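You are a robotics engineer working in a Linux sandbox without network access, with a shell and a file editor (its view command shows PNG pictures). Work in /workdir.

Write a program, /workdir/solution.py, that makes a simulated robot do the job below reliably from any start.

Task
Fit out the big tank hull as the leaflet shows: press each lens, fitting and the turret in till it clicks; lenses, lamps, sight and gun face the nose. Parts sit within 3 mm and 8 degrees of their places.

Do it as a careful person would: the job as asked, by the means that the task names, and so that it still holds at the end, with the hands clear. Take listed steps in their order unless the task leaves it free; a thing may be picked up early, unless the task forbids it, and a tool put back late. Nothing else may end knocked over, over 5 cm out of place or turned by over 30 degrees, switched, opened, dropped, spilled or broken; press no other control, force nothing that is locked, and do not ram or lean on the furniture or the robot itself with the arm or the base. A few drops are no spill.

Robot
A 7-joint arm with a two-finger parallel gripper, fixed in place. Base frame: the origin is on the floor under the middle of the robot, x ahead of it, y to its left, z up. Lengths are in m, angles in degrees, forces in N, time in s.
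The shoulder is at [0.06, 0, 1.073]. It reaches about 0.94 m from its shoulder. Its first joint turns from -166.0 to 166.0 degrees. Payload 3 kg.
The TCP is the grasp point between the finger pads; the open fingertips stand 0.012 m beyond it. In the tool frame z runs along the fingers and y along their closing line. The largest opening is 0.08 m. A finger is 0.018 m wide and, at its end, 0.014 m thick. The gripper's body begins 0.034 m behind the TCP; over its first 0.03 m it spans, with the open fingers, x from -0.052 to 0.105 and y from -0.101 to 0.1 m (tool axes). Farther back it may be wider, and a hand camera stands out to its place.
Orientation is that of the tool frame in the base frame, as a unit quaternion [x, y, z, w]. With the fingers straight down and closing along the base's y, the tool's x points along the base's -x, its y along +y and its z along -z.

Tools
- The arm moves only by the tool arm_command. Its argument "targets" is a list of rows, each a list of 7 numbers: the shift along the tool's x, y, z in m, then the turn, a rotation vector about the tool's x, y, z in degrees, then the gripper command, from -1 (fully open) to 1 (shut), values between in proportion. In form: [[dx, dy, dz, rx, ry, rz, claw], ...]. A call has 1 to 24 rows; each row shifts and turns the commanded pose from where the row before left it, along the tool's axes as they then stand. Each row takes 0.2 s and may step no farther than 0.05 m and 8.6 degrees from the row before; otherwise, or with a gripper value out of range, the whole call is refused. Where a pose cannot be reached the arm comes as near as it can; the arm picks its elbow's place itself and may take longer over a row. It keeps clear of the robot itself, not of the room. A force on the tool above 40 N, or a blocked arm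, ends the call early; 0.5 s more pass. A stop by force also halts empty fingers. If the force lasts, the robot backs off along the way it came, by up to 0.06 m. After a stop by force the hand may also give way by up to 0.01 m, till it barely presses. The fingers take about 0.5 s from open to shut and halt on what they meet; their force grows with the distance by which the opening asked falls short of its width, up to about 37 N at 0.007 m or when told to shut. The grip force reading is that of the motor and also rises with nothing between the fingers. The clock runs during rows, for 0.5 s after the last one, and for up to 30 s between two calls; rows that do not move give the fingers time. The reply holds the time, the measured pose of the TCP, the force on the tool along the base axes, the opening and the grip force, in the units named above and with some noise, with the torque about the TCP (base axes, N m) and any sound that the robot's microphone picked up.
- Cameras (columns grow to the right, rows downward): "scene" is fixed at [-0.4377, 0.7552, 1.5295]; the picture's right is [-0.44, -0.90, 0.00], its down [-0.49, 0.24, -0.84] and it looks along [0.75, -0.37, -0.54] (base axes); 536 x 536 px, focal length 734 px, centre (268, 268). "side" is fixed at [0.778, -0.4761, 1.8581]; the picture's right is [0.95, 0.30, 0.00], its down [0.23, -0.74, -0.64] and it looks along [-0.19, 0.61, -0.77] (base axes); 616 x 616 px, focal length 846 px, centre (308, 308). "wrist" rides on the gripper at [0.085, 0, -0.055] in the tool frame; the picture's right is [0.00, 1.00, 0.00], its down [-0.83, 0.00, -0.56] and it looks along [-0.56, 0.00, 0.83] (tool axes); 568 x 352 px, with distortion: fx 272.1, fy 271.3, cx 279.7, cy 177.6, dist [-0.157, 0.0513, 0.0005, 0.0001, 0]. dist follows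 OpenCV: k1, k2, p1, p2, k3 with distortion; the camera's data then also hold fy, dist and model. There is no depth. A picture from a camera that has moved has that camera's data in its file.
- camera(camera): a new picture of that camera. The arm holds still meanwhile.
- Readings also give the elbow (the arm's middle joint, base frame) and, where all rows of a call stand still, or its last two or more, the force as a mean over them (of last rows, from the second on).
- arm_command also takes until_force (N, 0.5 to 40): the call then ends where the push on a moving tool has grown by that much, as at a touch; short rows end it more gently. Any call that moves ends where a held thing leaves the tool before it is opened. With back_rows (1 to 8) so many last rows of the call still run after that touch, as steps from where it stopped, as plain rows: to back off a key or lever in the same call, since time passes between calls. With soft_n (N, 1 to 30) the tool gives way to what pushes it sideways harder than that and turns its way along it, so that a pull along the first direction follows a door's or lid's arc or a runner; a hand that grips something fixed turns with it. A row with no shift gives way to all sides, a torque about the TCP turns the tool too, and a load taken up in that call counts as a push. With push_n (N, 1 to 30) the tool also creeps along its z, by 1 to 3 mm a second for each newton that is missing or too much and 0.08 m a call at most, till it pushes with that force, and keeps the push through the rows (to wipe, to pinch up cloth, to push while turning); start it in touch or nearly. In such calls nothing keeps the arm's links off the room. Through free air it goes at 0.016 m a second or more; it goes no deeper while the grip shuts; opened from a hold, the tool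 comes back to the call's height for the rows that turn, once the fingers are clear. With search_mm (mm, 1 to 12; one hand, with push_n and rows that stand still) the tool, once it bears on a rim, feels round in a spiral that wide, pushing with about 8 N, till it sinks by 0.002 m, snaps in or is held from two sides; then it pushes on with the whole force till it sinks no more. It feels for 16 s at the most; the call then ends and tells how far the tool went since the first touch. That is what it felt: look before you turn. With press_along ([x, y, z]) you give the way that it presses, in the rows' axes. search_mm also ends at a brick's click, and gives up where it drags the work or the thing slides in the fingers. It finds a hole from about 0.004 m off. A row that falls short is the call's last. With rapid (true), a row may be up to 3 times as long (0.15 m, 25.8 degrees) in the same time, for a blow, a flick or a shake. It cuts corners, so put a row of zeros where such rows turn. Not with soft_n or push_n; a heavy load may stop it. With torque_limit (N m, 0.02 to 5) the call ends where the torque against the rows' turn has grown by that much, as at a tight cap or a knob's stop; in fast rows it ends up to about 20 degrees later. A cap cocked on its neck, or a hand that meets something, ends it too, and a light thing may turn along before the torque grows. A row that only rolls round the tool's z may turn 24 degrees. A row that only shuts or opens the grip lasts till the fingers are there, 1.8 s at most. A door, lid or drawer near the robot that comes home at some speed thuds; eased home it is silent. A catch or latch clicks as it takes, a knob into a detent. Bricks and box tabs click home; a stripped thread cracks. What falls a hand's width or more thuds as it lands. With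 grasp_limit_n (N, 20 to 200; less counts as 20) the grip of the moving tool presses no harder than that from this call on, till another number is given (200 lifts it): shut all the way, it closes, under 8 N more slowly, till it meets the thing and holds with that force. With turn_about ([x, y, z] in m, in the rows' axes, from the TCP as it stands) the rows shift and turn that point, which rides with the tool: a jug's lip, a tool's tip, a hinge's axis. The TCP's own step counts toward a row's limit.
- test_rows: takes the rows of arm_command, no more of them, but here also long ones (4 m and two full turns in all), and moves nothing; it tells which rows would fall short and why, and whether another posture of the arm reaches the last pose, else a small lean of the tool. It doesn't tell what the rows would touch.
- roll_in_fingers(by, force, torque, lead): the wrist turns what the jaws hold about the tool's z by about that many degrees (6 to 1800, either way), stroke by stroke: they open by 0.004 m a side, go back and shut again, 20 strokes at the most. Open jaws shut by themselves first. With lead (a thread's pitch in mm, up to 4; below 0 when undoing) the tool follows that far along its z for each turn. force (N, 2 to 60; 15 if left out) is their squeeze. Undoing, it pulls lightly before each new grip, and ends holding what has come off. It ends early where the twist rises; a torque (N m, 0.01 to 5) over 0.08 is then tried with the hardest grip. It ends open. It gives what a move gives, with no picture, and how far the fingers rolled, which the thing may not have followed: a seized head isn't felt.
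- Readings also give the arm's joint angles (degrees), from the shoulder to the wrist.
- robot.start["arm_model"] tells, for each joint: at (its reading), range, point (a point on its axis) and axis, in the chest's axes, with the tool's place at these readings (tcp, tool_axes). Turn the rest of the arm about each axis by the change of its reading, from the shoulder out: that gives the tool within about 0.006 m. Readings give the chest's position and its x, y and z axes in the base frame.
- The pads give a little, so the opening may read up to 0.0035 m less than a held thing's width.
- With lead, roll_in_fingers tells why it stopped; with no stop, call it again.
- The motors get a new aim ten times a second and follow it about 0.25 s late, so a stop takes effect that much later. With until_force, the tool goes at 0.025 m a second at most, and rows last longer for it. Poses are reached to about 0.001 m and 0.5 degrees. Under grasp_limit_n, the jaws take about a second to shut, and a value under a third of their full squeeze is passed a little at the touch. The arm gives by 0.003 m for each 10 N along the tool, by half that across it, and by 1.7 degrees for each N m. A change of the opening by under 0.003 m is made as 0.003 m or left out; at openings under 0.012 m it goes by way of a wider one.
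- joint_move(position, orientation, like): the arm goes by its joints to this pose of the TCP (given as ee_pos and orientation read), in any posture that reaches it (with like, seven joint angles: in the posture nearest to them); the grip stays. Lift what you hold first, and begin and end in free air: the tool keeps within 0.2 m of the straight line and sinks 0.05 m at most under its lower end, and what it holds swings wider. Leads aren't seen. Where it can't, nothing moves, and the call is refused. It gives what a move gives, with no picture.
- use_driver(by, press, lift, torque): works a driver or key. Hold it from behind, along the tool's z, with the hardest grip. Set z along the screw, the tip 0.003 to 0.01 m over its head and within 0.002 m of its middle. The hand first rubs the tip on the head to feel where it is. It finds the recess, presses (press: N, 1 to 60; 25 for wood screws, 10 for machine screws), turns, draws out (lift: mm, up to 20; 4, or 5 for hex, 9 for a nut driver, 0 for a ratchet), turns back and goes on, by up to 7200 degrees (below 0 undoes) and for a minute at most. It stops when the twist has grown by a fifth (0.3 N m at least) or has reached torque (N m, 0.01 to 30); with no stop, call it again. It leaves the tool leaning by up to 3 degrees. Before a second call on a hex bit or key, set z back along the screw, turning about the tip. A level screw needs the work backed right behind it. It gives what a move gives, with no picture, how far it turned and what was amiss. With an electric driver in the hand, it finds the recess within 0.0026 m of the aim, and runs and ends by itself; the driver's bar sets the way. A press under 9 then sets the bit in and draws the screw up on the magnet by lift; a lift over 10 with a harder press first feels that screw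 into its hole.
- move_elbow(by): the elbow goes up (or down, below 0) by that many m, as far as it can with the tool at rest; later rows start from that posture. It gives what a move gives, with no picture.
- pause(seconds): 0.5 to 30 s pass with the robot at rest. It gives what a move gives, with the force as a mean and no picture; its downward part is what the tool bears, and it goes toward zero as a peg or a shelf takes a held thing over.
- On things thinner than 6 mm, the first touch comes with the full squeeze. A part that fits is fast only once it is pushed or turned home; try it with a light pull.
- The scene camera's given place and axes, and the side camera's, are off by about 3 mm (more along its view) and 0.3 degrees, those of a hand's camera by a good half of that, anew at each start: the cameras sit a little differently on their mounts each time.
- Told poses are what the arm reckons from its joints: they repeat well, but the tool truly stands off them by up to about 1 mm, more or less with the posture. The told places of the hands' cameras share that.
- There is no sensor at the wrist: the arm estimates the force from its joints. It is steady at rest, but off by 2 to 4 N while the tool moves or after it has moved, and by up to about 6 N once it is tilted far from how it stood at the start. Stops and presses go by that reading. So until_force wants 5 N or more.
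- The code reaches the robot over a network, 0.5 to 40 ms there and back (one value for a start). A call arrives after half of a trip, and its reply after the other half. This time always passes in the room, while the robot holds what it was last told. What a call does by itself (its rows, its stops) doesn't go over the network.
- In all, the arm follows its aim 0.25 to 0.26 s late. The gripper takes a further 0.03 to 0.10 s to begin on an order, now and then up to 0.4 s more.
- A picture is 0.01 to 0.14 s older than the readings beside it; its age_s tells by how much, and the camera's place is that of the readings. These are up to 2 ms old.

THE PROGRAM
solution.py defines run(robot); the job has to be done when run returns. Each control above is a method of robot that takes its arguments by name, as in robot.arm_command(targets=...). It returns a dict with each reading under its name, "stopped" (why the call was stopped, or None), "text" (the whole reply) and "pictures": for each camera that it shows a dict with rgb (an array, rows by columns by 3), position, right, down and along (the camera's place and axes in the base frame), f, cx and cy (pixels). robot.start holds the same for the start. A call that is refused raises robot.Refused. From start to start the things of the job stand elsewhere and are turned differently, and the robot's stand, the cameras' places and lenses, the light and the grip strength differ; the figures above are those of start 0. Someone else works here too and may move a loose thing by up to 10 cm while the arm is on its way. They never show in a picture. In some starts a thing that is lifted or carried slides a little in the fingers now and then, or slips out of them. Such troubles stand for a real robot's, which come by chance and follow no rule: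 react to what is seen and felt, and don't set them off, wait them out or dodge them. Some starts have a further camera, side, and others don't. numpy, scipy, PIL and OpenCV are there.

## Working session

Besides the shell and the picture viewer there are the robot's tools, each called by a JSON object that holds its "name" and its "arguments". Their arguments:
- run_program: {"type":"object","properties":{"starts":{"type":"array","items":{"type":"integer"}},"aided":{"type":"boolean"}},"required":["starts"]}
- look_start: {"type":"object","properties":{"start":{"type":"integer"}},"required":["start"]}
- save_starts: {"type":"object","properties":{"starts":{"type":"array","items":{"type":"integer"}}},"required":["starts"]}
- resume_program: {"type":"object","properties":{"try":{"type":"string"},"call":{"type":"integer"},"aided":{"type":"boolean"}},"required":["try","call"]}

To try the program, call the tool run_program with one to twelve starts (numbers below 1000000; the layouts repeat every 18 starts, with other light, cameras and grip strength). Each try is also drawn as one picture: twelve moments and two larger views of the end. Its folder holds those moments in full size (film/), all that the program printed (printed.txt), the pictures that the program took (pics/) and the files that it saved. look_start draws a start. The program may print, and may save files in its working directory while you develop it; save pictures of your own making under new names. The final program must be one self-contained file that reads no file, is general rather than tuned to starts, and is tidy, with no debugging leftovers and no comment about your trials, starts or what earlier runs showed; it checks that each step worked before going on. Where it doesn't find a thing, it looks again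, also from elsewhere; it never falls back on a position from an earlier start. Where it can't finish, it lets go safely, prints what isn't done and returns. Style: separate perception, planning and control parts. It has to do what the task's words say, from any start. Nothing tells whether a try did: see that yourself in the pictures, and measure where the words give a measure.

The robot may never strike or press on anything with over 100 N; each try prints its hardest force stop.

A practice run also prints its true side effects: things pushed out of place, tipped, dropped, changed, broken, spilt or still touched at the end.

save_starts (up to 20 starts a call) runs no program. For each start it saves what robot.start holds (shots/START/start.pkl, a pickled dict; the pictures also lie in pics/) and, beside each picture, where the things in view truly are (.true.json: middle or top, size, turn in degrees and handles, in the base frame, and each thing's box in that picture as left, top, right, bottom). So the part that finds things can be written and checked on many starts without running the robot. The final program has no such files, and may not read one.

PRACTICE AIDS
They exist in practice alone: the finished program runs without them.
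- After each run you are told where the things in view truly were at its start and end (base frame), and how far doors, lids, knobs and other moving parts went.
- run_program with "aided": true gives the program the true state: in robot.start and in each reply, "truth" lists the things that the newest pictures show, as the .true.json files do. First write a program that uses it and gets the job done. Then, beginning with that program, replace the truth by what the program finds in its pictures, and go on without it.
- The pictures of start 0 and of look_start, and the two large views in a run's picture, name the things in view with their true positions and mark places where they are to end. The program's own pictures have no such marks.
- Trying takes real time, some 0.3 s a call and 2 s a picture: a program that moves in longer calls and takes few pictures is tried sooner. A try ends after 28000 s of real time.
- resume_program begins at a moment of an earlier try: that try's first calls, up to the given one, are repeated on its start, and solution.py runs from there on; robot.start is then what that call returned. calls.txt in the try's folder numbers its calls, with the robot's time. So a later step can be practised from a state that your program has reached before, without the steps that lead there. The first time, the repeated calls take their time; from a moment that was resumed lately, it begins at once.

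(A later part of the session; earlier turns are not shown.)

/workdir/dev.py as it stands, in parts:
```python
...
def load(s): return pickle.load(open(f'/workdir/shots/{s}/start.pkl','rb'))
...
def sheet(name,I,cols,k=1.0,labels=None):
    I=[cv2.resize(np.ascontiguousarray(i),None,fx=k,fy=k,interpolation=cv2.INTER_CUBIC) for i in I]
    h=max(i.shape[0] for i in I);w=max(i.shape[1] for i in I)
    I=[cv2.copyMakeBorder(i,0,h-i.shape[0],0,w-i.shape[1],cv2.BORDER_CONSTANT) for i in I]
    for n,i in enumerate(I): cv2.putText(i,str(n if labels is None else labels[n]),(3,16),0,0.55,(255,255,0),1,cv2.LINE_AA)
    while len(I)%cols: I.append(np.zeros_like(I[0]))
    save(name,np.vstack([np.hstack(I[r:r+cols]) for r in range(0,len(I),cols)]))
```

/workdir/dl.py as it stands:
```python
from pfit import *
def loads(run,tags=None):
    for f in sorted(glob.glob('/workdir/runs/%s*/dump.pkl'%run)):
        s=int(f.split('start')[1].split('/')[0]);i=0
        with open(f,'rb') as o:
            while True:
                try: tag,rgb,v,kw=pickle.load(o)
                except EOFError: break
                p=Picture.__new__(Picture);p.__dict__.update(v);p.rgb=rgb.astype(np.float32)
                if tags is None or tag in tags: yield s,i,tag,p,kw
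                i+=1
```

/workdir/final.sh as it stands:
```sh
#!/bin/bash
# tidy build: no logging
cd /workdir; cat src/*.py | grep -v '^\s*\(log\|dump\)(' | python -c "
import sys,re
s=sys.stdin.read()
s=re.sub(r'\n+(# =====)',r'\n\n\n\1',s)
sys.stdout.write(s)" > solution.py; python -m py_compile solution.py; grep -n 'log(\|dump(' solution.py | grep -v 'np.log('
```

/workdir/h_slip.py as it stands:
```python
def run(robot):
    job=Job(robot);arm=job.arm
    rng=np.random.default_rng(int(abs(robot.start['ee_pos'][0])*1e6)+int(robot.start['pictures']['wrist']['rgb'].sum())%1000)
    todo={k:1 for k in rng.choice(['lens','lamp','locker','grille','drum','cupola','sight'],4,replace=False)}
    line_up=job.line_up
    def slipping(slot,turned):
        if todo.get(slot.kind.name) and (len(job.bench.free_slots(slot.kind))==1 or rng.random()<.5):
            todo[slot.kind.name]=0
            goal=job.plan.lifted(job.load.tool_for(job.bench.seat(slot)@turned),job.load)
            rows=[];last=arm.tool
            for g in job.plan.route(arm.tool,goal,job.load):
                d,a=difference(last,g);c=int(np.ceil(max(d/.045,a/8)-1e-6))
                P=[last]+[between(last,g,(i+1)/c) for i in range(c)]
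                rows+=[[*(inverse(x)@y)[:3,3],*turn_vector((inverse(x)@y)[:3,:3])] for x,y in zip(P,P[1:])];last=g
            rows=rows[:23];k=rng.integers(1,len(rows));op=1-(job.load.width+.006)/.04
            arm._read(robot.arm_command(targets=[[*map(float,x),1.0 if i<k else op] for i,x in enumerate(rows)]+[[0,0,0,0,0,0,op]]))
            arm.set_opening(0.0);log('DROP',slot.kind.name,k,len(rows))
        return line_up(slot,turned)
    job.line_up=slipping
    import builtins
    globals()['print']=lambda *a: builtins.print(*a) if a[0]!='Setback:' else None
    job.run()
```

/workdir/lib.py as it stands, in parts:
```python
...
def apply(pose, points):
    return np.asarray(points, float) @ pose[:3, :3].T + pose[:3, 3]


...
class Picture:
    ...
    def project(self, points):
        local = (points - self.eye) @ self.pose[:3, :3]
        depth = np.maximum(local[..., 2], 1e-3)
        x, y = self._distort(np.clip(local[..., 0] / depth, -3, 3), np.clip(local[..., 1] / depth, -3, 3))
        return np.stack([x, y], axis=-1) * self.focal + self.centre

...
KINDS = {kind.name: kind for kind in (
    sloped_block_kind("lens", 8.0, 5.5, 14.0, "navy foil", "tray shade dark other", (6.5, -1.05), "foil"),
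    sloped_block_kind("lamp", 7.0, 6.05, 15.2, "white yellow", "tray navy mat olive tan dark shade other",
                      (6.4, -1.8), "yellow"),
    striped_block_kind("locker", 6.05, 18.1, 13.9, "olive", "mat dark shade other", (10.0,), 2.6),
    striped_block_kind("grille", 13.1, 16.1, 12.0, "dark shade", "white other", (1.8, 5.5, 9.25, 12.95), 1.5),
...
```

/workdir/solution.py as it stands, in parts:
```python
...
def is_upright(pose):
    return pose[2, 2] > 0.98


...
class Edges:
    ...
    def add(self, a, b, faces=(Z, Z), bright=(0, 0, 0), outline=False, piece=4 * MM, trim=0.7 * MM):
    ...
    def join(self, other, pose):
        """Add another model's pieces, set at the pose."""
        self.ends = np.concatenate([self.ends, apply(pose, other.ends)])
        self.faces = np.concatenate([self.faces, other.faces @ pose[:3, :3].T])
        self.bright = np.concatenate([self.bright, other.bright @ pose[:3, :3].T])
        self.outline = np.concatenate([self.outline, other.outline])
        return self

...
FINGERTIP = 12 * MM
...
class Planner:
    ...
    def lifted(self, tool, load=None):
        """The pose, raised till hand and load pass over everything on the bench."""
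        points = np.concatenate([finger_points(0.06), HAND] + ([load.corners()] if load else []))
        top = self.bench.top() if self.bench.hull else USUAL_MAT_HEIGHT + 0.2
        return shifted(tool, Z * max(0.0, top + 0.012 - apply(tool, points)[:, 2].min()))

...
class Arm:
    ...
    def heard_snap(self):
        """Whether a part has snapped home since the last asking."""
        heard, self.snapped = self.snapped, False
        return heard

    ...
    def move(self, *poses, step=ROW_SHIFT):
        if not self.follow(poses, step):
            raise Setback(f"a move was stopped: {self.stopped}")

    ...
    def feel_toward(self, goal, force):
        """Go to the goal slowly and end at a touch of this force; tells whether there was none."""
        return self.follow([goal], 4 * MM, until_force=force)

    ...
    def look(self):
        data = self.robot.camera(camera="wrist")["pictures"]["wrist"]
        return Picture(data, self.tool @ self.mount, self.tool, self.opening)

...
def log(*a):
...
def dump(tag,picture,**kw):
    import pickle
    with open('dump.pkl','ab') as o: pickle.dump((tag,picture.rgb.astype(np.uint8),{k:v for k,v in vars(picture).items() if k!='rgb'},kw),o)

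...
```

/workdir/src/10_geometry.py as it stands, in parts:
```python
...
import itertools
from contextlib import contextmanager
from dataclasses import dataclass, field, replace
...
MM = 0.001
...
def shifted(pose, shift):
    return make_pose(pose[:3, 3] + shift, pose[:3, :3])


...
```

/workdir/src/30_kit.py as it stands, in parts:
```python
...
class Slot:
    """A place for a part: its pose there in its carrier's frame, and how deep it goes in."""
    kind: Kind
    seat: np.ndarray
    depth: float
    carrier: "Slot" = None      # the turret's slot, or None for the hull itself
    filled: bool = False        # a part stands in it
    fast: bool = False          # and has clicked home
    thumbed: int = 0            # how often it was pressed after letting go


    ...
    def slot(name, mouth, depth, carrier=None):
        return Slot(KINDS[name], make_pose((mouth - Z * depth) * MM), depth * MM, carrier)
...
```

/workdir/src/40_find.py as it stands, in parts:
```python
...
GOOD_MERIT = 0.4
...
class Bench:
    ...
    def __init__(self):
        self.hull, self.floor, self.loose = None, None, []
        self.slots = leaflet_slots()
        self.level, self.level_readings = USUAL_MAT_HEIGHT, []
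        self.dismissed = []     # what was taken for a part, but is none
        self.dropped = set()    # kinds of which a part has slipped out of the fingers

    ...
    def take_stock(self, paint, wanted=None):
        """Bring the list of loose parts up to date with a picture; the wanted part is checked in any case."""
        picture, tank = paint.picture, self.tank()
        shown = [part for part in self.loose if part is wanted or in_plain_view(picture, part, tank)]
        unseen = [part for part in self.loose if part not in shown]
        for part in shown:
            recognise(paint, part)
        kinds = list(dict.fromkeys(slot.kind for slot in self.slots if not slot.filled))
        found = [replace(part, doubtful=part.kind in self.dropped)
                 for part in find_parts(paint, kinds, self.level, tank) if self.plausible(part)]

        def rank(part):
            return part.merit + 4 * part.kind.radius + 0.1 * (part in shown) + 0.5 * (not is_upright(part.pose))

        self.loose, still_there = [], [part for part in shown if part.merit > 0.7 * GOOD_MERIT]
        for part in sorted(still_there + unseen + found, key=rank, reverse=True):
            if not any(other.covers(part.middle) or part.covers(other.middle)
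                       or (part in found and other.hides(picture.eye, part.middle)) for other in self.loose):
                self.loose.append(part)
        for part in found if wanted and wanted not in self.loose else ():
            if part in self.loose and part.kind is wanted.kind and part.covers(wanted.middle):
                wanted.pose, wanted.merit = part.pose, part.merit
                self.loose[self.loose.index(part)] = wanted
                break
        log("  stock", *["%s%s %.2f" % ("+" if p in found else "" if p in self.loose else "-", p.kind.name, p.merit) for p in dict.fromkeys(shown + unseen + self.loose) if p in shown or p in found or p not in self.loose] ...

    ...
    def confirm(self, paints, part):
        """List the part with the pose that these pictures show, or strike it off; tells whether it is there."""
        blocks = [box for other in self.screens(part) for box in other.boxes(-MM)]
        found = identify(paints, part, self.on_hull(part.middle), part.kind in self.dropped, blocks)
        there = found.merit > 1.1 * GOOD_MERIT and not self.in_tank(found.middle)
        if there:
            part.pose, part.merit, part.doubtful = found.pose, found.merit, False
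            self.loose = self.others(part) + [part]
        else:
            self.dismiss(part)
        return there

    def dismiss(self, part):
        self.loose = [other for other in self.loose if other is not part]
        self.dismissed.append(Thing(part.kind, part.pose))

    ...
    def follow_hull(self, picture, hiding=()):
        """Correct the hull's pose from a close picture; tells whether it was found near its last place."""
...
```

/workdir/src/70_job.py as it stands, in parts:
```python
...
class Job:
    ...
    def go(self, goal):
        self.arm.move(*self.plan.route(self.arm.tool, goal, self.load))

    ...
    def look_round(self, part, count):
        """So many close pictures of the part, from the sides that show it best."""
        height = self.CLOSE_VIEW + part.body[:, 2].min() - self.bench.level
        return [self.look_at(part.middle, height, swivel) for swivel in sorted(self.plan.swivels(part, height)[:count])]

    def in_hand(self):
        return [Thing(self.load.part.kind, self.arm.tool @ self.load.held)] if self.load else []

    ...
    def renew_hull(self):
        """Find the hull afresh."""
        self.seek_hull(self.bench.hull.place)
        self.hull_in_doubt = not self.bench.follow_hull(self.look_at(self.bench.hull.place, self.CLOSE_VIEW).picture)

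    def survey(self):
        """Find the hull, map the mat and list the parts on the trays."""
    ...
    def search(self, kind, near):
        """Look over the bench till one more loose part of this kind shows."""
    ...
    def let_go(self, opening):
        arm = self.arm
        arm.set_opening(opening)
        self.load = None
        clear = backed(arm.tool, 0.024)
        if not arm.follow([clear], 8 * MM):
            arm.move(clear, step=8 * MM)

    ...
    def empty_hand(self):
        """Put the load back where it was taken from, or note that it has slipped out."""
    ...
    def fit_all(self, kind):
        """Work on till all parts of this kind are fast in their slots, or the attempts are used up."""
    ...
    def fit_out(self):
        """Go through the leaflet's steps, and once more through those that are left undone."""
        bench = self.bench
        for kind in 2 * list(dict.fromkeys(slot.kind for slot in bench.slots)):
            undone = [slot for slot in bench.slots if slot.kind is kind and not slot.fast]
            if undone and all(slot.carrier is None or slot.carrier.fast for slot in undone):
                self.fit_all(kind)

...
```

```bash
cd /workdir && grep -v "^    p\|  hull\|eased\|hidden" runs/026_start103/log.txt | grep -A22 -m1 "INSPECT lens True 0.692" | cut -c1-150;  grep -v "^    p\|  hull\|eased\|hidden" runs/026_start103/log.txt | grep -B8 -A6 -m1 "INSPECT lens True 0.613" | cut -c1-150; python - <<'EOF'
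from dl import *
import dev
I=[];L=[]
for s,i,tag,p,kw in loads('026_start103',['inspect']):
    if kw['kind']=='lens':
        u=p.project(apply(kw['pose'],KINDS['lens'].centre)).round().astype(int)
        im=cv2.copyMakeBorder(p.rgb.astype(np.uint8),40,40,40,40,cv2.BORDER_CONSTANT)[u[1]:u[1]+80,u[0]:u[0]+80]
        I.append(im);L.append(i)
idx=[0,1,2,15,16,17,18,19,20,21,22,23]+list(range(len(I)-15,len(I)-9))
dev.sheet('a',[I[j] for j in idx],6,2.2,[L[j] for j in idx])
EOF
```

```text
INSPECT lens True 0.692 [697.8 178.8 752.7] [-0.024 1.000 0.000]
lens [697.9 171.8 752.7] (54, 0.011, 42)
  staging lens [697.8 176.4 750.1] [-0.024 1.000 0.000] [-0.008 0.342 0.940]
  stock grille 0.85 locker 0.89 lamp 0.62 sight 0.82 -lens 0.26
  close look 0.263 0.561 0.891 [697.6 172.2 752.7] 27.8 [25.6 55.1 3.5 75.6 -40.6 76.3 -43.2]
SETBACK the lens was not where it had been
  stock locker 0.71 grille 0.82 sight 0.68 lamp 0.72
  identify lens 0.69:90 0.67:90 0.67:90 0.62:90 0.45:90
INSPECT lens True 0.686 [698.0 178.7 752.8] [-0.057 0.998 0.000]
lens [698.4 171.7 752.8] (54, 0.011, 42)
  staging lens [698.1 176.3 750.1] [-0.057 0.998 0.000] [-0.019 0.341 0.940]
  stock grille 0.89 locker 0.89 lamp 0.64 -lens 0.22
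  close look 0.216 0.415 0.238 [698.5 172.1 752.7] 49.3 [25.9 54.1 3.3 77.5 -41.9 74.8 -43.8]
SETBACK the lens was not where it had been
  stock locker 0.70 grille 0.81 lamp 0.67 sight 0.68
  identify lens 0.70:90 0.67:90 0.66:90 0.48:90 0.44:90
INSPECT lens True 0.697 [698.0 178.6 752.6] [-0.085 0.996 0.000]
lens [698.6 171.6 752.6] (54, 0.011, 42)
  staging lens [698.2 176.2 750.1] [-0.085 0.996 0.000] [-0.029 0.341 0.940]
  stock grille 0.86 locker 0.90 lamp 0.65 -lens 0.25
  close look 0.246 0.644 0.552 [698.6 172.3 752.6] 14.4 [25.9 53.5 3.2 78.7 -42.3 73.7 -44.3]
SETBACK the lens was not where it had been
  stock locker 0.74 grille 0.82 lamp 0.77 sight 0.66
lens [698.3 172.1 752.3] (55, 0.011, 42)
  staging lens [697.8 176.7 750.3] [-0.113 0.994 0.000] [-0.038 0.340 0.940]
  stock lens 0.29
  close look 0.291 0.299 1.21 [698.5 172.3 752.3] 110 [11.3 55.4 23.7 79.6 -58.8 79.9 -39.2]
  gripped 10.1 [-0.515 -0.635 -0.718] [-0.258 0.130 0.378] [-1.3 -1.9 2.5]
  set down [-1.4 1.4 -3.3] [-0.346 -0.098 -0.136] [-1.0 -1.3 2.3]
  stock lens 0.42
  identify lens 0.61:0 0.51:180 0.44:90 0.47:180 0.45:121
INSPECT lens True 0.613 [696.0 177.9 752.0] [-0.000 -0.000 1.000]
lens [696.0 177.9 745.0] None
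SETBACK no grasp suits the lens
  stock lens 0.53
  identify lens 0.59:0 0.59:0 0.41:90 0.40:90 0.41:121
INSPECT lens True 0.594 [696.0 177.9 751.8] [-0.000 -0.000 1.000]
lens [696.0 177.9 744.8] None
```

View /workdir/v/a.png

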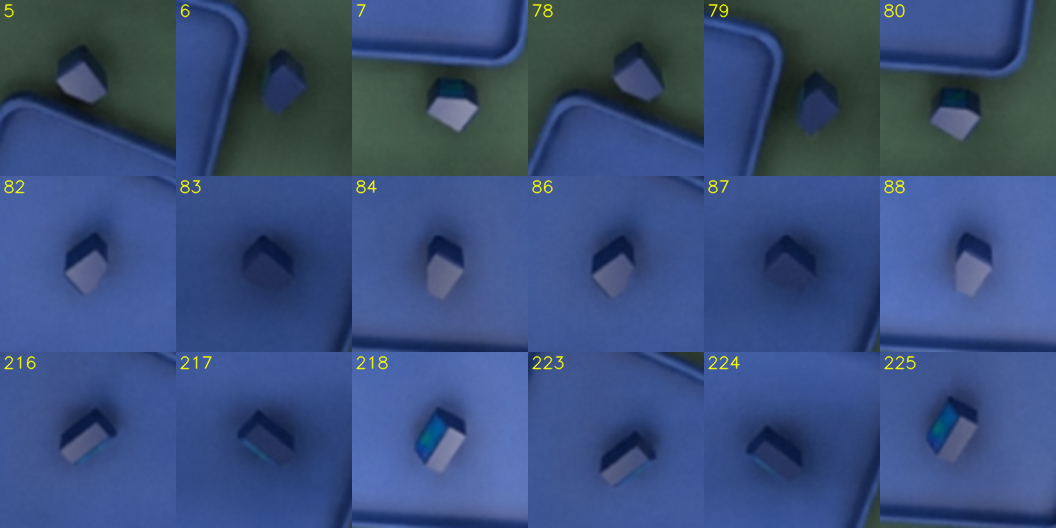

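```bash
cd /workdir && python - <<'EOF'
def sub(path, old, new):
    s=open(path).read(); assert s.count(old)==1,(path,old,s.count(old)); open(path,'w').write(s.replace(old,new))
F='src/40_find.py'
sub(F,"""        self.loose, still_there = [], [part for part in shown if part.merit > 0.7 * GOOD_MERIT]
""","""        still_there = [part for part in shown if part.merit > (0.7 if is_upright(part.pose) else 0.4) * GOOD_MERIT]
        self.loose = []
""")
EOF
./final.sh; awk 'length>120' solution.py; cp solution.py final_027.py; sed -n '/^# =* the job/,$p' solution.py
```

```text
# ================================================== the job

def backed(tool, distance):
    return shifted(tool, -distance * tool[:3, 2])


class NotFound(Setback):
    """A thing did not show anywhere."""


class Job:
    WIDE_VIEW, CLOSE_VIEW = 0.31, 0.19      # heights of the hand camera over the mat
    HOVER = 0.05
    ATTEMPTS = 30                           # for each kind of part
    REGRASPS = 3                            # after so many slides in a row, a part is tried in its slot as it is

    def __init__(self, robot):
        self.arm = Arm(robot)
        self.reach = self.arm.reach
        self.bench = Bench()
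        self.plan = Planner(self.reach, self.bench)
        self.load = None
        self.hull_in_doubt = False
        self.last_seen = {}     # for kinds of which a part has gone missing, where it was
        self.tried = []         # the places at which the hand has gone for a part

    # ---- looking

    def go(self, goal):
        self.arm.move(*self.plan.route(self.arm.tool, goal, self.load))

    def look_at(self, target, height, swivel=0.0):
        if not self.load:
            self.arm.want_opening(0.08)
        self.go(self.plan.view(target, height, swivel))
        return Paint(self.arm.look())

    def look_round(self, part, count):
        """So many close pictures of the part, from the sides that show it best."""
        height = self.CLOSE_VIEW + part.body[:, 2].min() - self.bench.level
        return [self.look_at(part.middle, height, swivel) for swivel in sorted(self.plan.swivels(part, height)[:count])]

    def in_hand(self):
        return [Thing(self.load.part.kind, self.arm.tool @ self.load.held)] if self.load else []

    def seek_hull(self, likely):
        """Look for the hull at the likely place, then all round the robot; returns the picture that shows it."""
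        bench = self.bench
        bearing = 0.0 if likely is None else self.reach.bearing(likely)
        around = [self.reach.shoulder + turn(Z, bearing + angle) @ X * 0.68
                  for angle in (0, 20, -20, 45, -45, 70, -70, 95, -95)]
        for target in ([] if likely is None else [likely]) + around:
            paint = self.look_at(target, self.WIDE_VIEW)
            if bench.spot_hull(paint, self.in_hand()):
                return paint
        raise NotFound("the hull was not found")

    def renew_hull(self):
        """Find the hull afresh."""
        self.seek_hull(self.bench.hull.place)
        self.hull_in_doubt = not self.bench.follow_hull(self.look_at(self.bench.hull.place, self.CLOSE_VIEW).picture)

    def survey(self):
        """Find the hull, map the mat and list the parts on the trays."""
        bench = self.bench
        paints = [self.seek_hull(find_work_area(self.arm.fixed_views(), self.reach))]
        bearing = self.reach.bearing(bench.hull.place)
        across = bench.hull.pose[:3, 0]
        paints += [self.look_at(bench.hull.place + side * 0.22 * across, self.WIDE_VIEW) for side in (1, -1)]
        bench.floor = Floor(paints, bench.hull, bearing)
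        for offset in (-0.04, 0.0, 0.04):
            paint = self.look_at(bench.hull.place + offset * bench.floor.outward, self.CLOSE_VIEW)
            if not bench.follow_hull(paint.picture):
                self.renew_hull()
        for tray in sorted(bench.floor.trays, key=lambda tray: tray.place @ across):
            for offset in (-0.06, 0.06):
                paints.append(self.look_at(tray.place + offset * bench.floor.outward, self.CLOSE_VIEW))
                bench.take_stock(paints[-1])
        bench.floor = Floor(paints, bench.hull, bearing)

    def inspect(self, part):
        """Look at the part from three sides to learn how it lies; tells whether it is there."""
        paints = self.look_round(part, 3)
        there = self.bench.confirm(paints, part)
        return there

    def search(self, kind, near):
        """Look over the bench till one more loose part of this kind shows."""
        bench = self.bench
        known = [part for part in bench.loose if part.kind is kind]
        for target, height, swivel in self.plan.search_views(near):
            paint = self.look_at(target, height, swivel)
            bench.take_stock(paint)
            fresh = [part for part in bench.loose if part.kind is kind and part not in known]
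            if any(bench.plausible(part) and self.inspect(part) for part in fresh or bench.strays(paint, kind)):
                return
        bench.dismissed.clear()
        raise NotFound(f"no loose {kind.name} was found")

    # ---- handling

    def approach(self, part, grasp):
        """Check the part from close by and bring the open fingers round it; returns the tool's pose aimed at."""
        arm, bench, expected = self.arm, self.bench, part.pose
        hover = backed(part.pose @ grasp.tool, self.HOVER)
        paints = self.look_round(part, 1) if bench.share_hidden(part, apply(hover, arm.mount[:3, 3])) > 0.3 else []
        arm.want_opening(grasp.opening)
        self.go(hover)
        bench.take_stock(paints[0] if paints else Paint(arm.look()), wanted=part)
        if part not in bench.loose:
            self.last_seen[part.kind] = expected[:3, 3]
            raise Setback(f"the {part.kind.name} was not where it had been")
        tool = part.pose @ grasp.tool
        if difference(expected, part.pose)[1] > 15 or not self.plan.has_room(tool, grasp.opening, part):
            raise Setback(f"the {part.kind.name} needs another grasp")
        if arm.feel_toward(backed(tool, 0.025), 12.0) and arm.feel_toward(backed(tool, 0.6 * MM), 7.0):
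            arm.settle_at(tool)
        if difference(arm.tool, tool)[0] > 3 * MM:
            part.failed_grasps.append(tool)
            part.doubtful = self.hull_in_doubt = True
            arm.move(backed(tool, self.HOVER), step=0.01)
            raise Setback(f"the hand did not get to the {part.kind.name}")
        return tool

    def take(self, part, grasp):
        """Grip the part and lift it."""
        arm, hold = self.arm, grasp.hold
        tool = self.approach(part, grasp)
        arm.set_opening(0.0)
        if not -3.5 * MM - hold.slack < arm.opening - hold.width < 0.5 * MM + hold.slack:
            part.failed_grasps.append(tool)
            part.refuted.append(part.pose)
            part.doubtful = True
            if arm.opening < 1.5 * MM:
                self.bench.dismiss(part)
                self.last_seen[part.kind] = part.middle
            self.let_go(grasp.opening)
            raise Setback(f"the grip on the {part.kind.name} was not right")
        miss = inverse(arm.tool) @ tool
        between_pads = make_pose(miss[:3, 3] * [1, 0, 1], turn(Y, turn_vector(miss[:3, :3])[1]))
        self.load = load = Load(part, grasp, between_pads @ inverse(grasp.tool), arm.opening)
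        self.bench.loose.remove(part)
        if self.bench.share_hidden(part, apply(arm.tool, arm.mount[:3, 3])) == 0:
            load.picture = arm.look()
        arm.move(shifted(arm.tool, 0.012 * Z), step=6 * MM)
        if load.picture is None:
            arm.move(self.plan.lifted(arm.tool, load))
            load.picture = arm.look()

    def let_go(self, opening):
        arm = self.arm
        arm.set_opening(opening)
        self.load = None
        clear = backed(arm.tool, 0.024)
        if not arm.follow([clear], 8 * MM):
            arm.move(clear, step=8 * MM)

    def still_holding(self):
        return self.arm.opening > 0.4 * self.load.width

    def check_load(self, picture):
        """See whether the part still sits in the fingers as it did."""
        load, part = self.load, self.load.part
        if abs(self.arm.opening - load.width) > 2 * MM:
            raise Setback(f"the {part.kind.name} has moved in the fingers")
        if part.slides < self.REGRASPS and load.picture and has_slid(part.kind, load.held, load.picture, picture):
            part.slides += 1
            raise Setback(f"the {part.kind.name} has slid in the fingers")

    def set_down(self, pose):
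        """Lower the load till it touches down, and let go of it."""
        arm, load, part = self.arm, self.load, self.load.part
        self.go(shifted(load.tool_for(pose), 0.014 * Z))
        arm.follow([shifted(load.tool_for(pose), -0.003 * Z)], MM, until_force=5.0)
        if not self.still_holding():
            raise Setback(f"the {part.kind.name} slipped out")
        part.doubtful |= load.grasp.hold.slack > 0 or not self.bench.stands_ready(part)
        part.refuted = [pose @ inverse(part.pose) @ wrong for wrong in part.refuted]
        part.pose = self.bench.come_to_rest(Thing(part.kind, pose))
        self.bench.loose.append(part)
        self.let_go(self.plan.leaving_opening(arm.tool, load))

    def line_up(self, slot, turned):
        """Bring the load over its slot by sight; returns the tool's pose with the part seated."""
        arm, bench, load = self.arm, self.bench, self.load
        for _ in range(4):
            expected = load.tool_for(bench.seat(slot) @ turned)
            self.go(self.plan.lifted(expected, load))
            picture = arm.look()
            self.check_load(picture)
            if not bench.follow_hull(picture, self.in_hand()):
                self.seek_hull(bench.hull.place)
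                continue
            seated = load.tool_for(bench.seat(slot) @ turned)
            distance, angle = difference(expected, seated)
            if distance < 6 * MM and angle < 4.0:
                return seated
        raise Setback(f"the {slot.kind.name} could not be lined up")

    def press_in(self, slot, transfer):
        """Press the load into its slot till it clicks, and let go of it."""
        arm = self.arm
        for offset in (0.0, 2.2 * MM, -2.2 * MM):
            seated = self.line_up(slot, transfer.turn)
            mouth = shifted(seated, (slot.depth + 2 * MM) * Z + offset * np.cross(seated[:3, 1], Z))
            arm.move(shifted(mouth, 3 * MM * Z), step=0.01)
            arm.move(mouth)
            arm.press(slot.depth + 5 * MM)
            clicked = arm.heard_snap()
            if not self.still_holding():
                raise Setback(f"the {slot.kind.name} slipped out")
            if clicked or arm.tool[2, 3] - seated[2, 3] < max(2.2 * MM, slot.depth - 4.5 * MM):
                slot.filled = True
                self.let_go(transfer.leaving)
                slot.fast = clicked or arm.heard_snap()
                return
        self.hull_in_doubt = transfer.part.doubtful = True
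        transfer.part.refuted.append(transfer.part.pose)
        raise Setback(f"the {slot.kind.name} did not go in")

    def thumb_in(self, slot):
        """Press on a part that stands in its slot with the shut fingertips."""
        arm = self.arm
        self.go(self.plan.lifted(arm.tool))
        self.bench.follow_hull(arm.look())
        slot.thumbed += 1
        tool = self.plan.thumb(slot)
        if tool is None:
            raise Setback(f"the {slot.kind.name} cannot be pressed from above")
        arm.set_opening(0.0)
        self.go(shifted(tool, 0.014 * Z))
        arm.move(shifted(tool, 0.008 * Z))
        arm.press(0.012, past_click=True)
        slot.filled = slot.fast = arm.heard_snap() or abs(arm.tool[2, 3] - tool[2, 3]) < 2 * MM
        if slot.fast and slot.carrier:
            slot.carrier.fast = True
        arm.move(shifted(arm.tool, 0.015 * Z))

    def advance(self, parts):
        """Press one of these parts into its slot, or else make a move that helps toward that."""
        bench, plan = self.bench, self.plan

        def urgency(part):
            tries = sum(np.linalg.norm(place - part.middle) < 0.015 for place in self.tried)
            return bench.on_hull(part.middle) + self.reach.radius(part.place) - 0.4 * tries

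        for part in sorted(parts, key=urgency, reverse=True):
            slot = bench.nearest_free_slot(part)
            fitting = plan.fitting(part, slot)
            transfer = fitting or plan.tipping(part) or plan.staging(part, slot) or plan.clearing(part)
            if transfer:
                self.tried.append(part.middle)
                self.take(transfer.part, transfer.grasp)
                if fitting:
                    self.press_in(slot, transfer)
                else:
                    self.set_down(transfer.goal)
                return
            part.doubtful = True
        raise Setback(f"no grasp suits the {parts[0].kind.name}")

    def work_on(self, kind):
        """Take the next step toward filling the free slots of this kind."""
        bench = self.bench
        parts = bench.candidates(kind)
        doubtful = [part for part in parts if part.doubtful]
        if doubtful:
            place = doubtful[0].middle
            bench.take_stock(self.look_at(place, self.CLOSE_VIEW + 0.03), wanted=doubtful[0])
            if not self.inspect(doubtful[0]):
                self.last_seen[kind] = place
        elif len(parts) < len(bench.free_slots(kind)) and (kind in self.last_seen or not parts):
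            self.search(kind, self.last_seen.pop(kind, bench.hull.place))
        else:
            self.advance(parts)

    def empty_hand(self):
        """Put the load back where it was taken from, or note that it has slipped out."""
        part = self.load.part
        self.arm.set_opening(0.0)
        if self.still_holding():
            self.set_down(part.pose)
        else:
            self.last_seen[part.kind] = (part.middle + self.in_hand()[0].middle) / 2
            self.bench.dropped.add(part.kind)
            self.load = None

    def fit_all(self, kind):
        """Work on till all parts of this kind are fast in their slots, or the attempts are used up."""
        bench = self.bench
        for _ in range(self.ATTEMPTS):
            for place in self.arm.heard_pops():
                bench.doubt_slots(place)
            unsure = [slot for slot in bench.slots if slot.filled and not slot.fast and slot.thumbed < 3]
            try:
                if self.load:
                    self.empty_hand()
                elif self.hull_in_doubt:
                    self.renew_hull()
                elif unsure:
                    self.thumb_in(unsure[-1])
                elif bench.free_slots(kind):
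                    self.work_on(kind)
                else:
                    return
            except Setback as setback:
                print("Setback:", setback)
                if isinstance(setback, NotFound) and not bench.candidates(kind):
                    return

    def withdraw(self):
        """Put down what is still in the fingers and take the hand up, clear of the work."""
        for _ in range(4):
            try:
                if self.load:
                    self.empty_hand()
                else:
                    self.arm.move(shifted(self.plan.lifted(self.arm.tool), 0.06 * Z))
                    return
            except Setback as setback:
                print("Setback:", setback)

    def fit_out(self):
        """Go through the leaflet's steps, and once more through those that are left undone."""
        bench = self.bench
        for kind in 2 * list(dict.fromkeys(slot.kind for slot in bench.slots)):
            undone = [slot for slot in bench.slots if slot.kind is kind and not slot.fast]
            if undone and all(slot.carrier is None or slot.carrier.fast for slot in undone):
                self.fit_all(kind)

    def run(self):
        for _ in range(3):
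            try:
                self.survey()
            except Setback as setback:
                print("Setback:", setback)
            else:
                self.fit_out()
                break
        self.withdraw()
        undone = [slot.kind.name for slot in self.bench.slots if not slot.fast]
        print("Not fitted: " + ", ".join(undone) if undone else "All parts have clicked home.")


def run(robot):
    Job(robot).run()
```

```bash
cd /workdir && python - <<'EOF'
def sub(path, old, new):
    s=open(path).read(); assert s.count(old)==1,(path,old,s.count(old)); open(path,'w').write(s.replace(old,new))
F='src/40_find.py';J='src/70_job.py';K='src/30_kit.py';G='src/10_geometry.py'
s=open(J).read();a=s.index("        paints = self.look_round(part, 3)\n");b=s.index("    def search(self")
s=s[:a]+"        return self.bench.confirm(self.look_round(part, 3), part)\n\n"+s[b:]
a=s.index("    def withdraw(self):");b=s.index("def run(robot):")
s=s[:a]+'''    def fit_out(self):
        """Survey the bench, go through the leaflet's steps, and once more through those that are left undone."""
        slots = self.bench.slots
        for _ in range(3):
            try:
                self.survey()
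                break
            except Setback as setback:
                print("Setback:", setback)
        else:
            return
        for kind in 2 * list(dict.fromkeys(slot.kind for slot in slots)):
            undone = [slot for slot in slots if slot.kind is kind and not slot.fast]
            if undone and all(slot.carrier is None or slot.carrier.fast for slot in undone):
                self.fit_all(kind)

    def withdraw(self):
        """Put down what is still in the fingers, if need be right where the hand is, and take the hand clear."""
        arm = self.arm
        with suppress(Setback):
            if self.load:
                self.empty_hand()
        with suppress(Setback):
            if self.load:
                arm.feel_toward(shifted(arm.tool, (self.bench.level + FINGERTIP - arm.tool[2, 3]) * Z), 5.0)
                self.let_go(self.load.width + 6 * MM)
            arm.move(shifted(self.plan.lifted(arm.tool), 0.06 * Z))

    def report(self):
        undone = [slot.kind.name for slot in self.bench.slots if not slot.fast]
        print("Not fitted: " + ", ".join(undone) if undone else "All parts have clicked home.")


def run(robot):
    job = Job(robot)
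    try:
        job.fit_out()
    finally:
        job.withdraw()
        job.report()
'''
open(J,'w').write(s)
sub(G,"from contextlib import contextmanager","from contextlib import contextmanager, suppress")
sub(F,"""            self.dismiss(part)
        return there
""","""            self.dismiss(part)
        log([dump("inspect", paint.picture, kind=part.kind.name, pose=part.pose) for paint in paints] and "")
        log("INSPECT", part.kind.name, there, found.merit, part.middle * 1e3, part.pose[:3, 2])
        return there
""")
sub(K,"""    fast: bool = False          # and has clicked home
""","""    clicked: bool = False       # it has clicked home
    fast: bool = False          # and nothing may have loosened it since
""")
sub(J,"""                slot.fast = clicked or arm.heard_snap()
""","""                slot.fast = slot.clicked = clicked or arm.heard_snap()
""")
sub(J,"""        self.go(self.plan.lifted(arm.tool))
        self.bench.follow_hull(arm.look())
        slot.thumbed += 1
""","""        slot.thumbed += 1
        self.go(self.plan.lifted(arm.tool))
        if not self.bench.follow_hull(arm.look()):
            self.renew_hull()
""")
sub(J,"""        slot.filled = slot.fast = arm.heard_snap() or abs(arm.tool[2, 3] - tool[2, 3]) < 2 * MM
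        if slot.fast and slot.carrier:
            slot.carrier.fast = True
""","""        level = abs(arm.tool[2, 3] - tool[2, 3]) < 2 * MM
        slot.fast = slot.clicked = arm.heard_snap() or (slot.clicked and level)
        if slot.fast and slot.carrier:
            slot.carrier.fast = True
        if not slot.fast and (slot.thumbed >= 2 or not level):
            slot.filled, slot.thumbed = False, 0
            self.note_lost(slot.kind, tool[:3, 3])
""")
sub(J,"""            self.last_seen[part.kind] = (part.middle + self.in_hand()[0].middle) / 2
            self.bench.dropped.add(part.kind)
""","""            self.note_lost(part.kind, (part.middle + self.in_hand()[0].middle) / 2)
""")
sub(J,"""    def inspect(self, part):
""","""    def note_lost(self, kind, place):
        \"\"\"A part of this kind lies somewhere near the place, any way up.\"\"\"
        self.last_seen[kind] = place
        self.bench.dropped.add(kind)

    def inspect(self, part):
""")
sub(F,"# kinds of which a part has slipped out of the fingers","# kinds of which a part may have fallen")
sub('h_slip.py',"    job.run()","    job.fit_out();job.withdraw();job.report()")
EOF
./final.sh; awk 'length>120' solution.py; sed -n '/def thumb_in/,/def advance/p' solution.py
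```

```text
    def thumb_in(self, slot):
        """Press on a part that stands in its slot with the shut fingertips."""
        arm = self.arm
        slot.thumbed += 1
        self.go(self.plan.lifted(arm.tool))
        if not self.bench.follow_hull(arm.look()):
            self.renew_hull()
        tool = self.plan.thumb(slot)
        if tool is None:
            raise Setback(f"the {slot.kind.name} cannot be pressed from above")
        arm.set_opening(0.0)
        self.go(shifted(tool, 0.014 * Z))
        arm.move(shifted(tool, 0.008 * Z))
        arm.press(0.012, past_click=True)
        level = abs(arm.tool[2, 3] - tool[2, 3]) < 2 * MM
        slot.fast = slot.clicked = arm.heard_snap() or (slot.clicked and level)
        if slot.fast and slot.carrier:
            slot.carrier.fast = True
        if not slot.fast and (slot.thumbed >= 2 or not level):
            slot.filled, slot.thumbed = False, 0
            self.note_lost(slot.kind, tool[:3, 3])
        arm.move(shifted(arm.tool, 0.015 * Z))

    def advance(self, parts):
```

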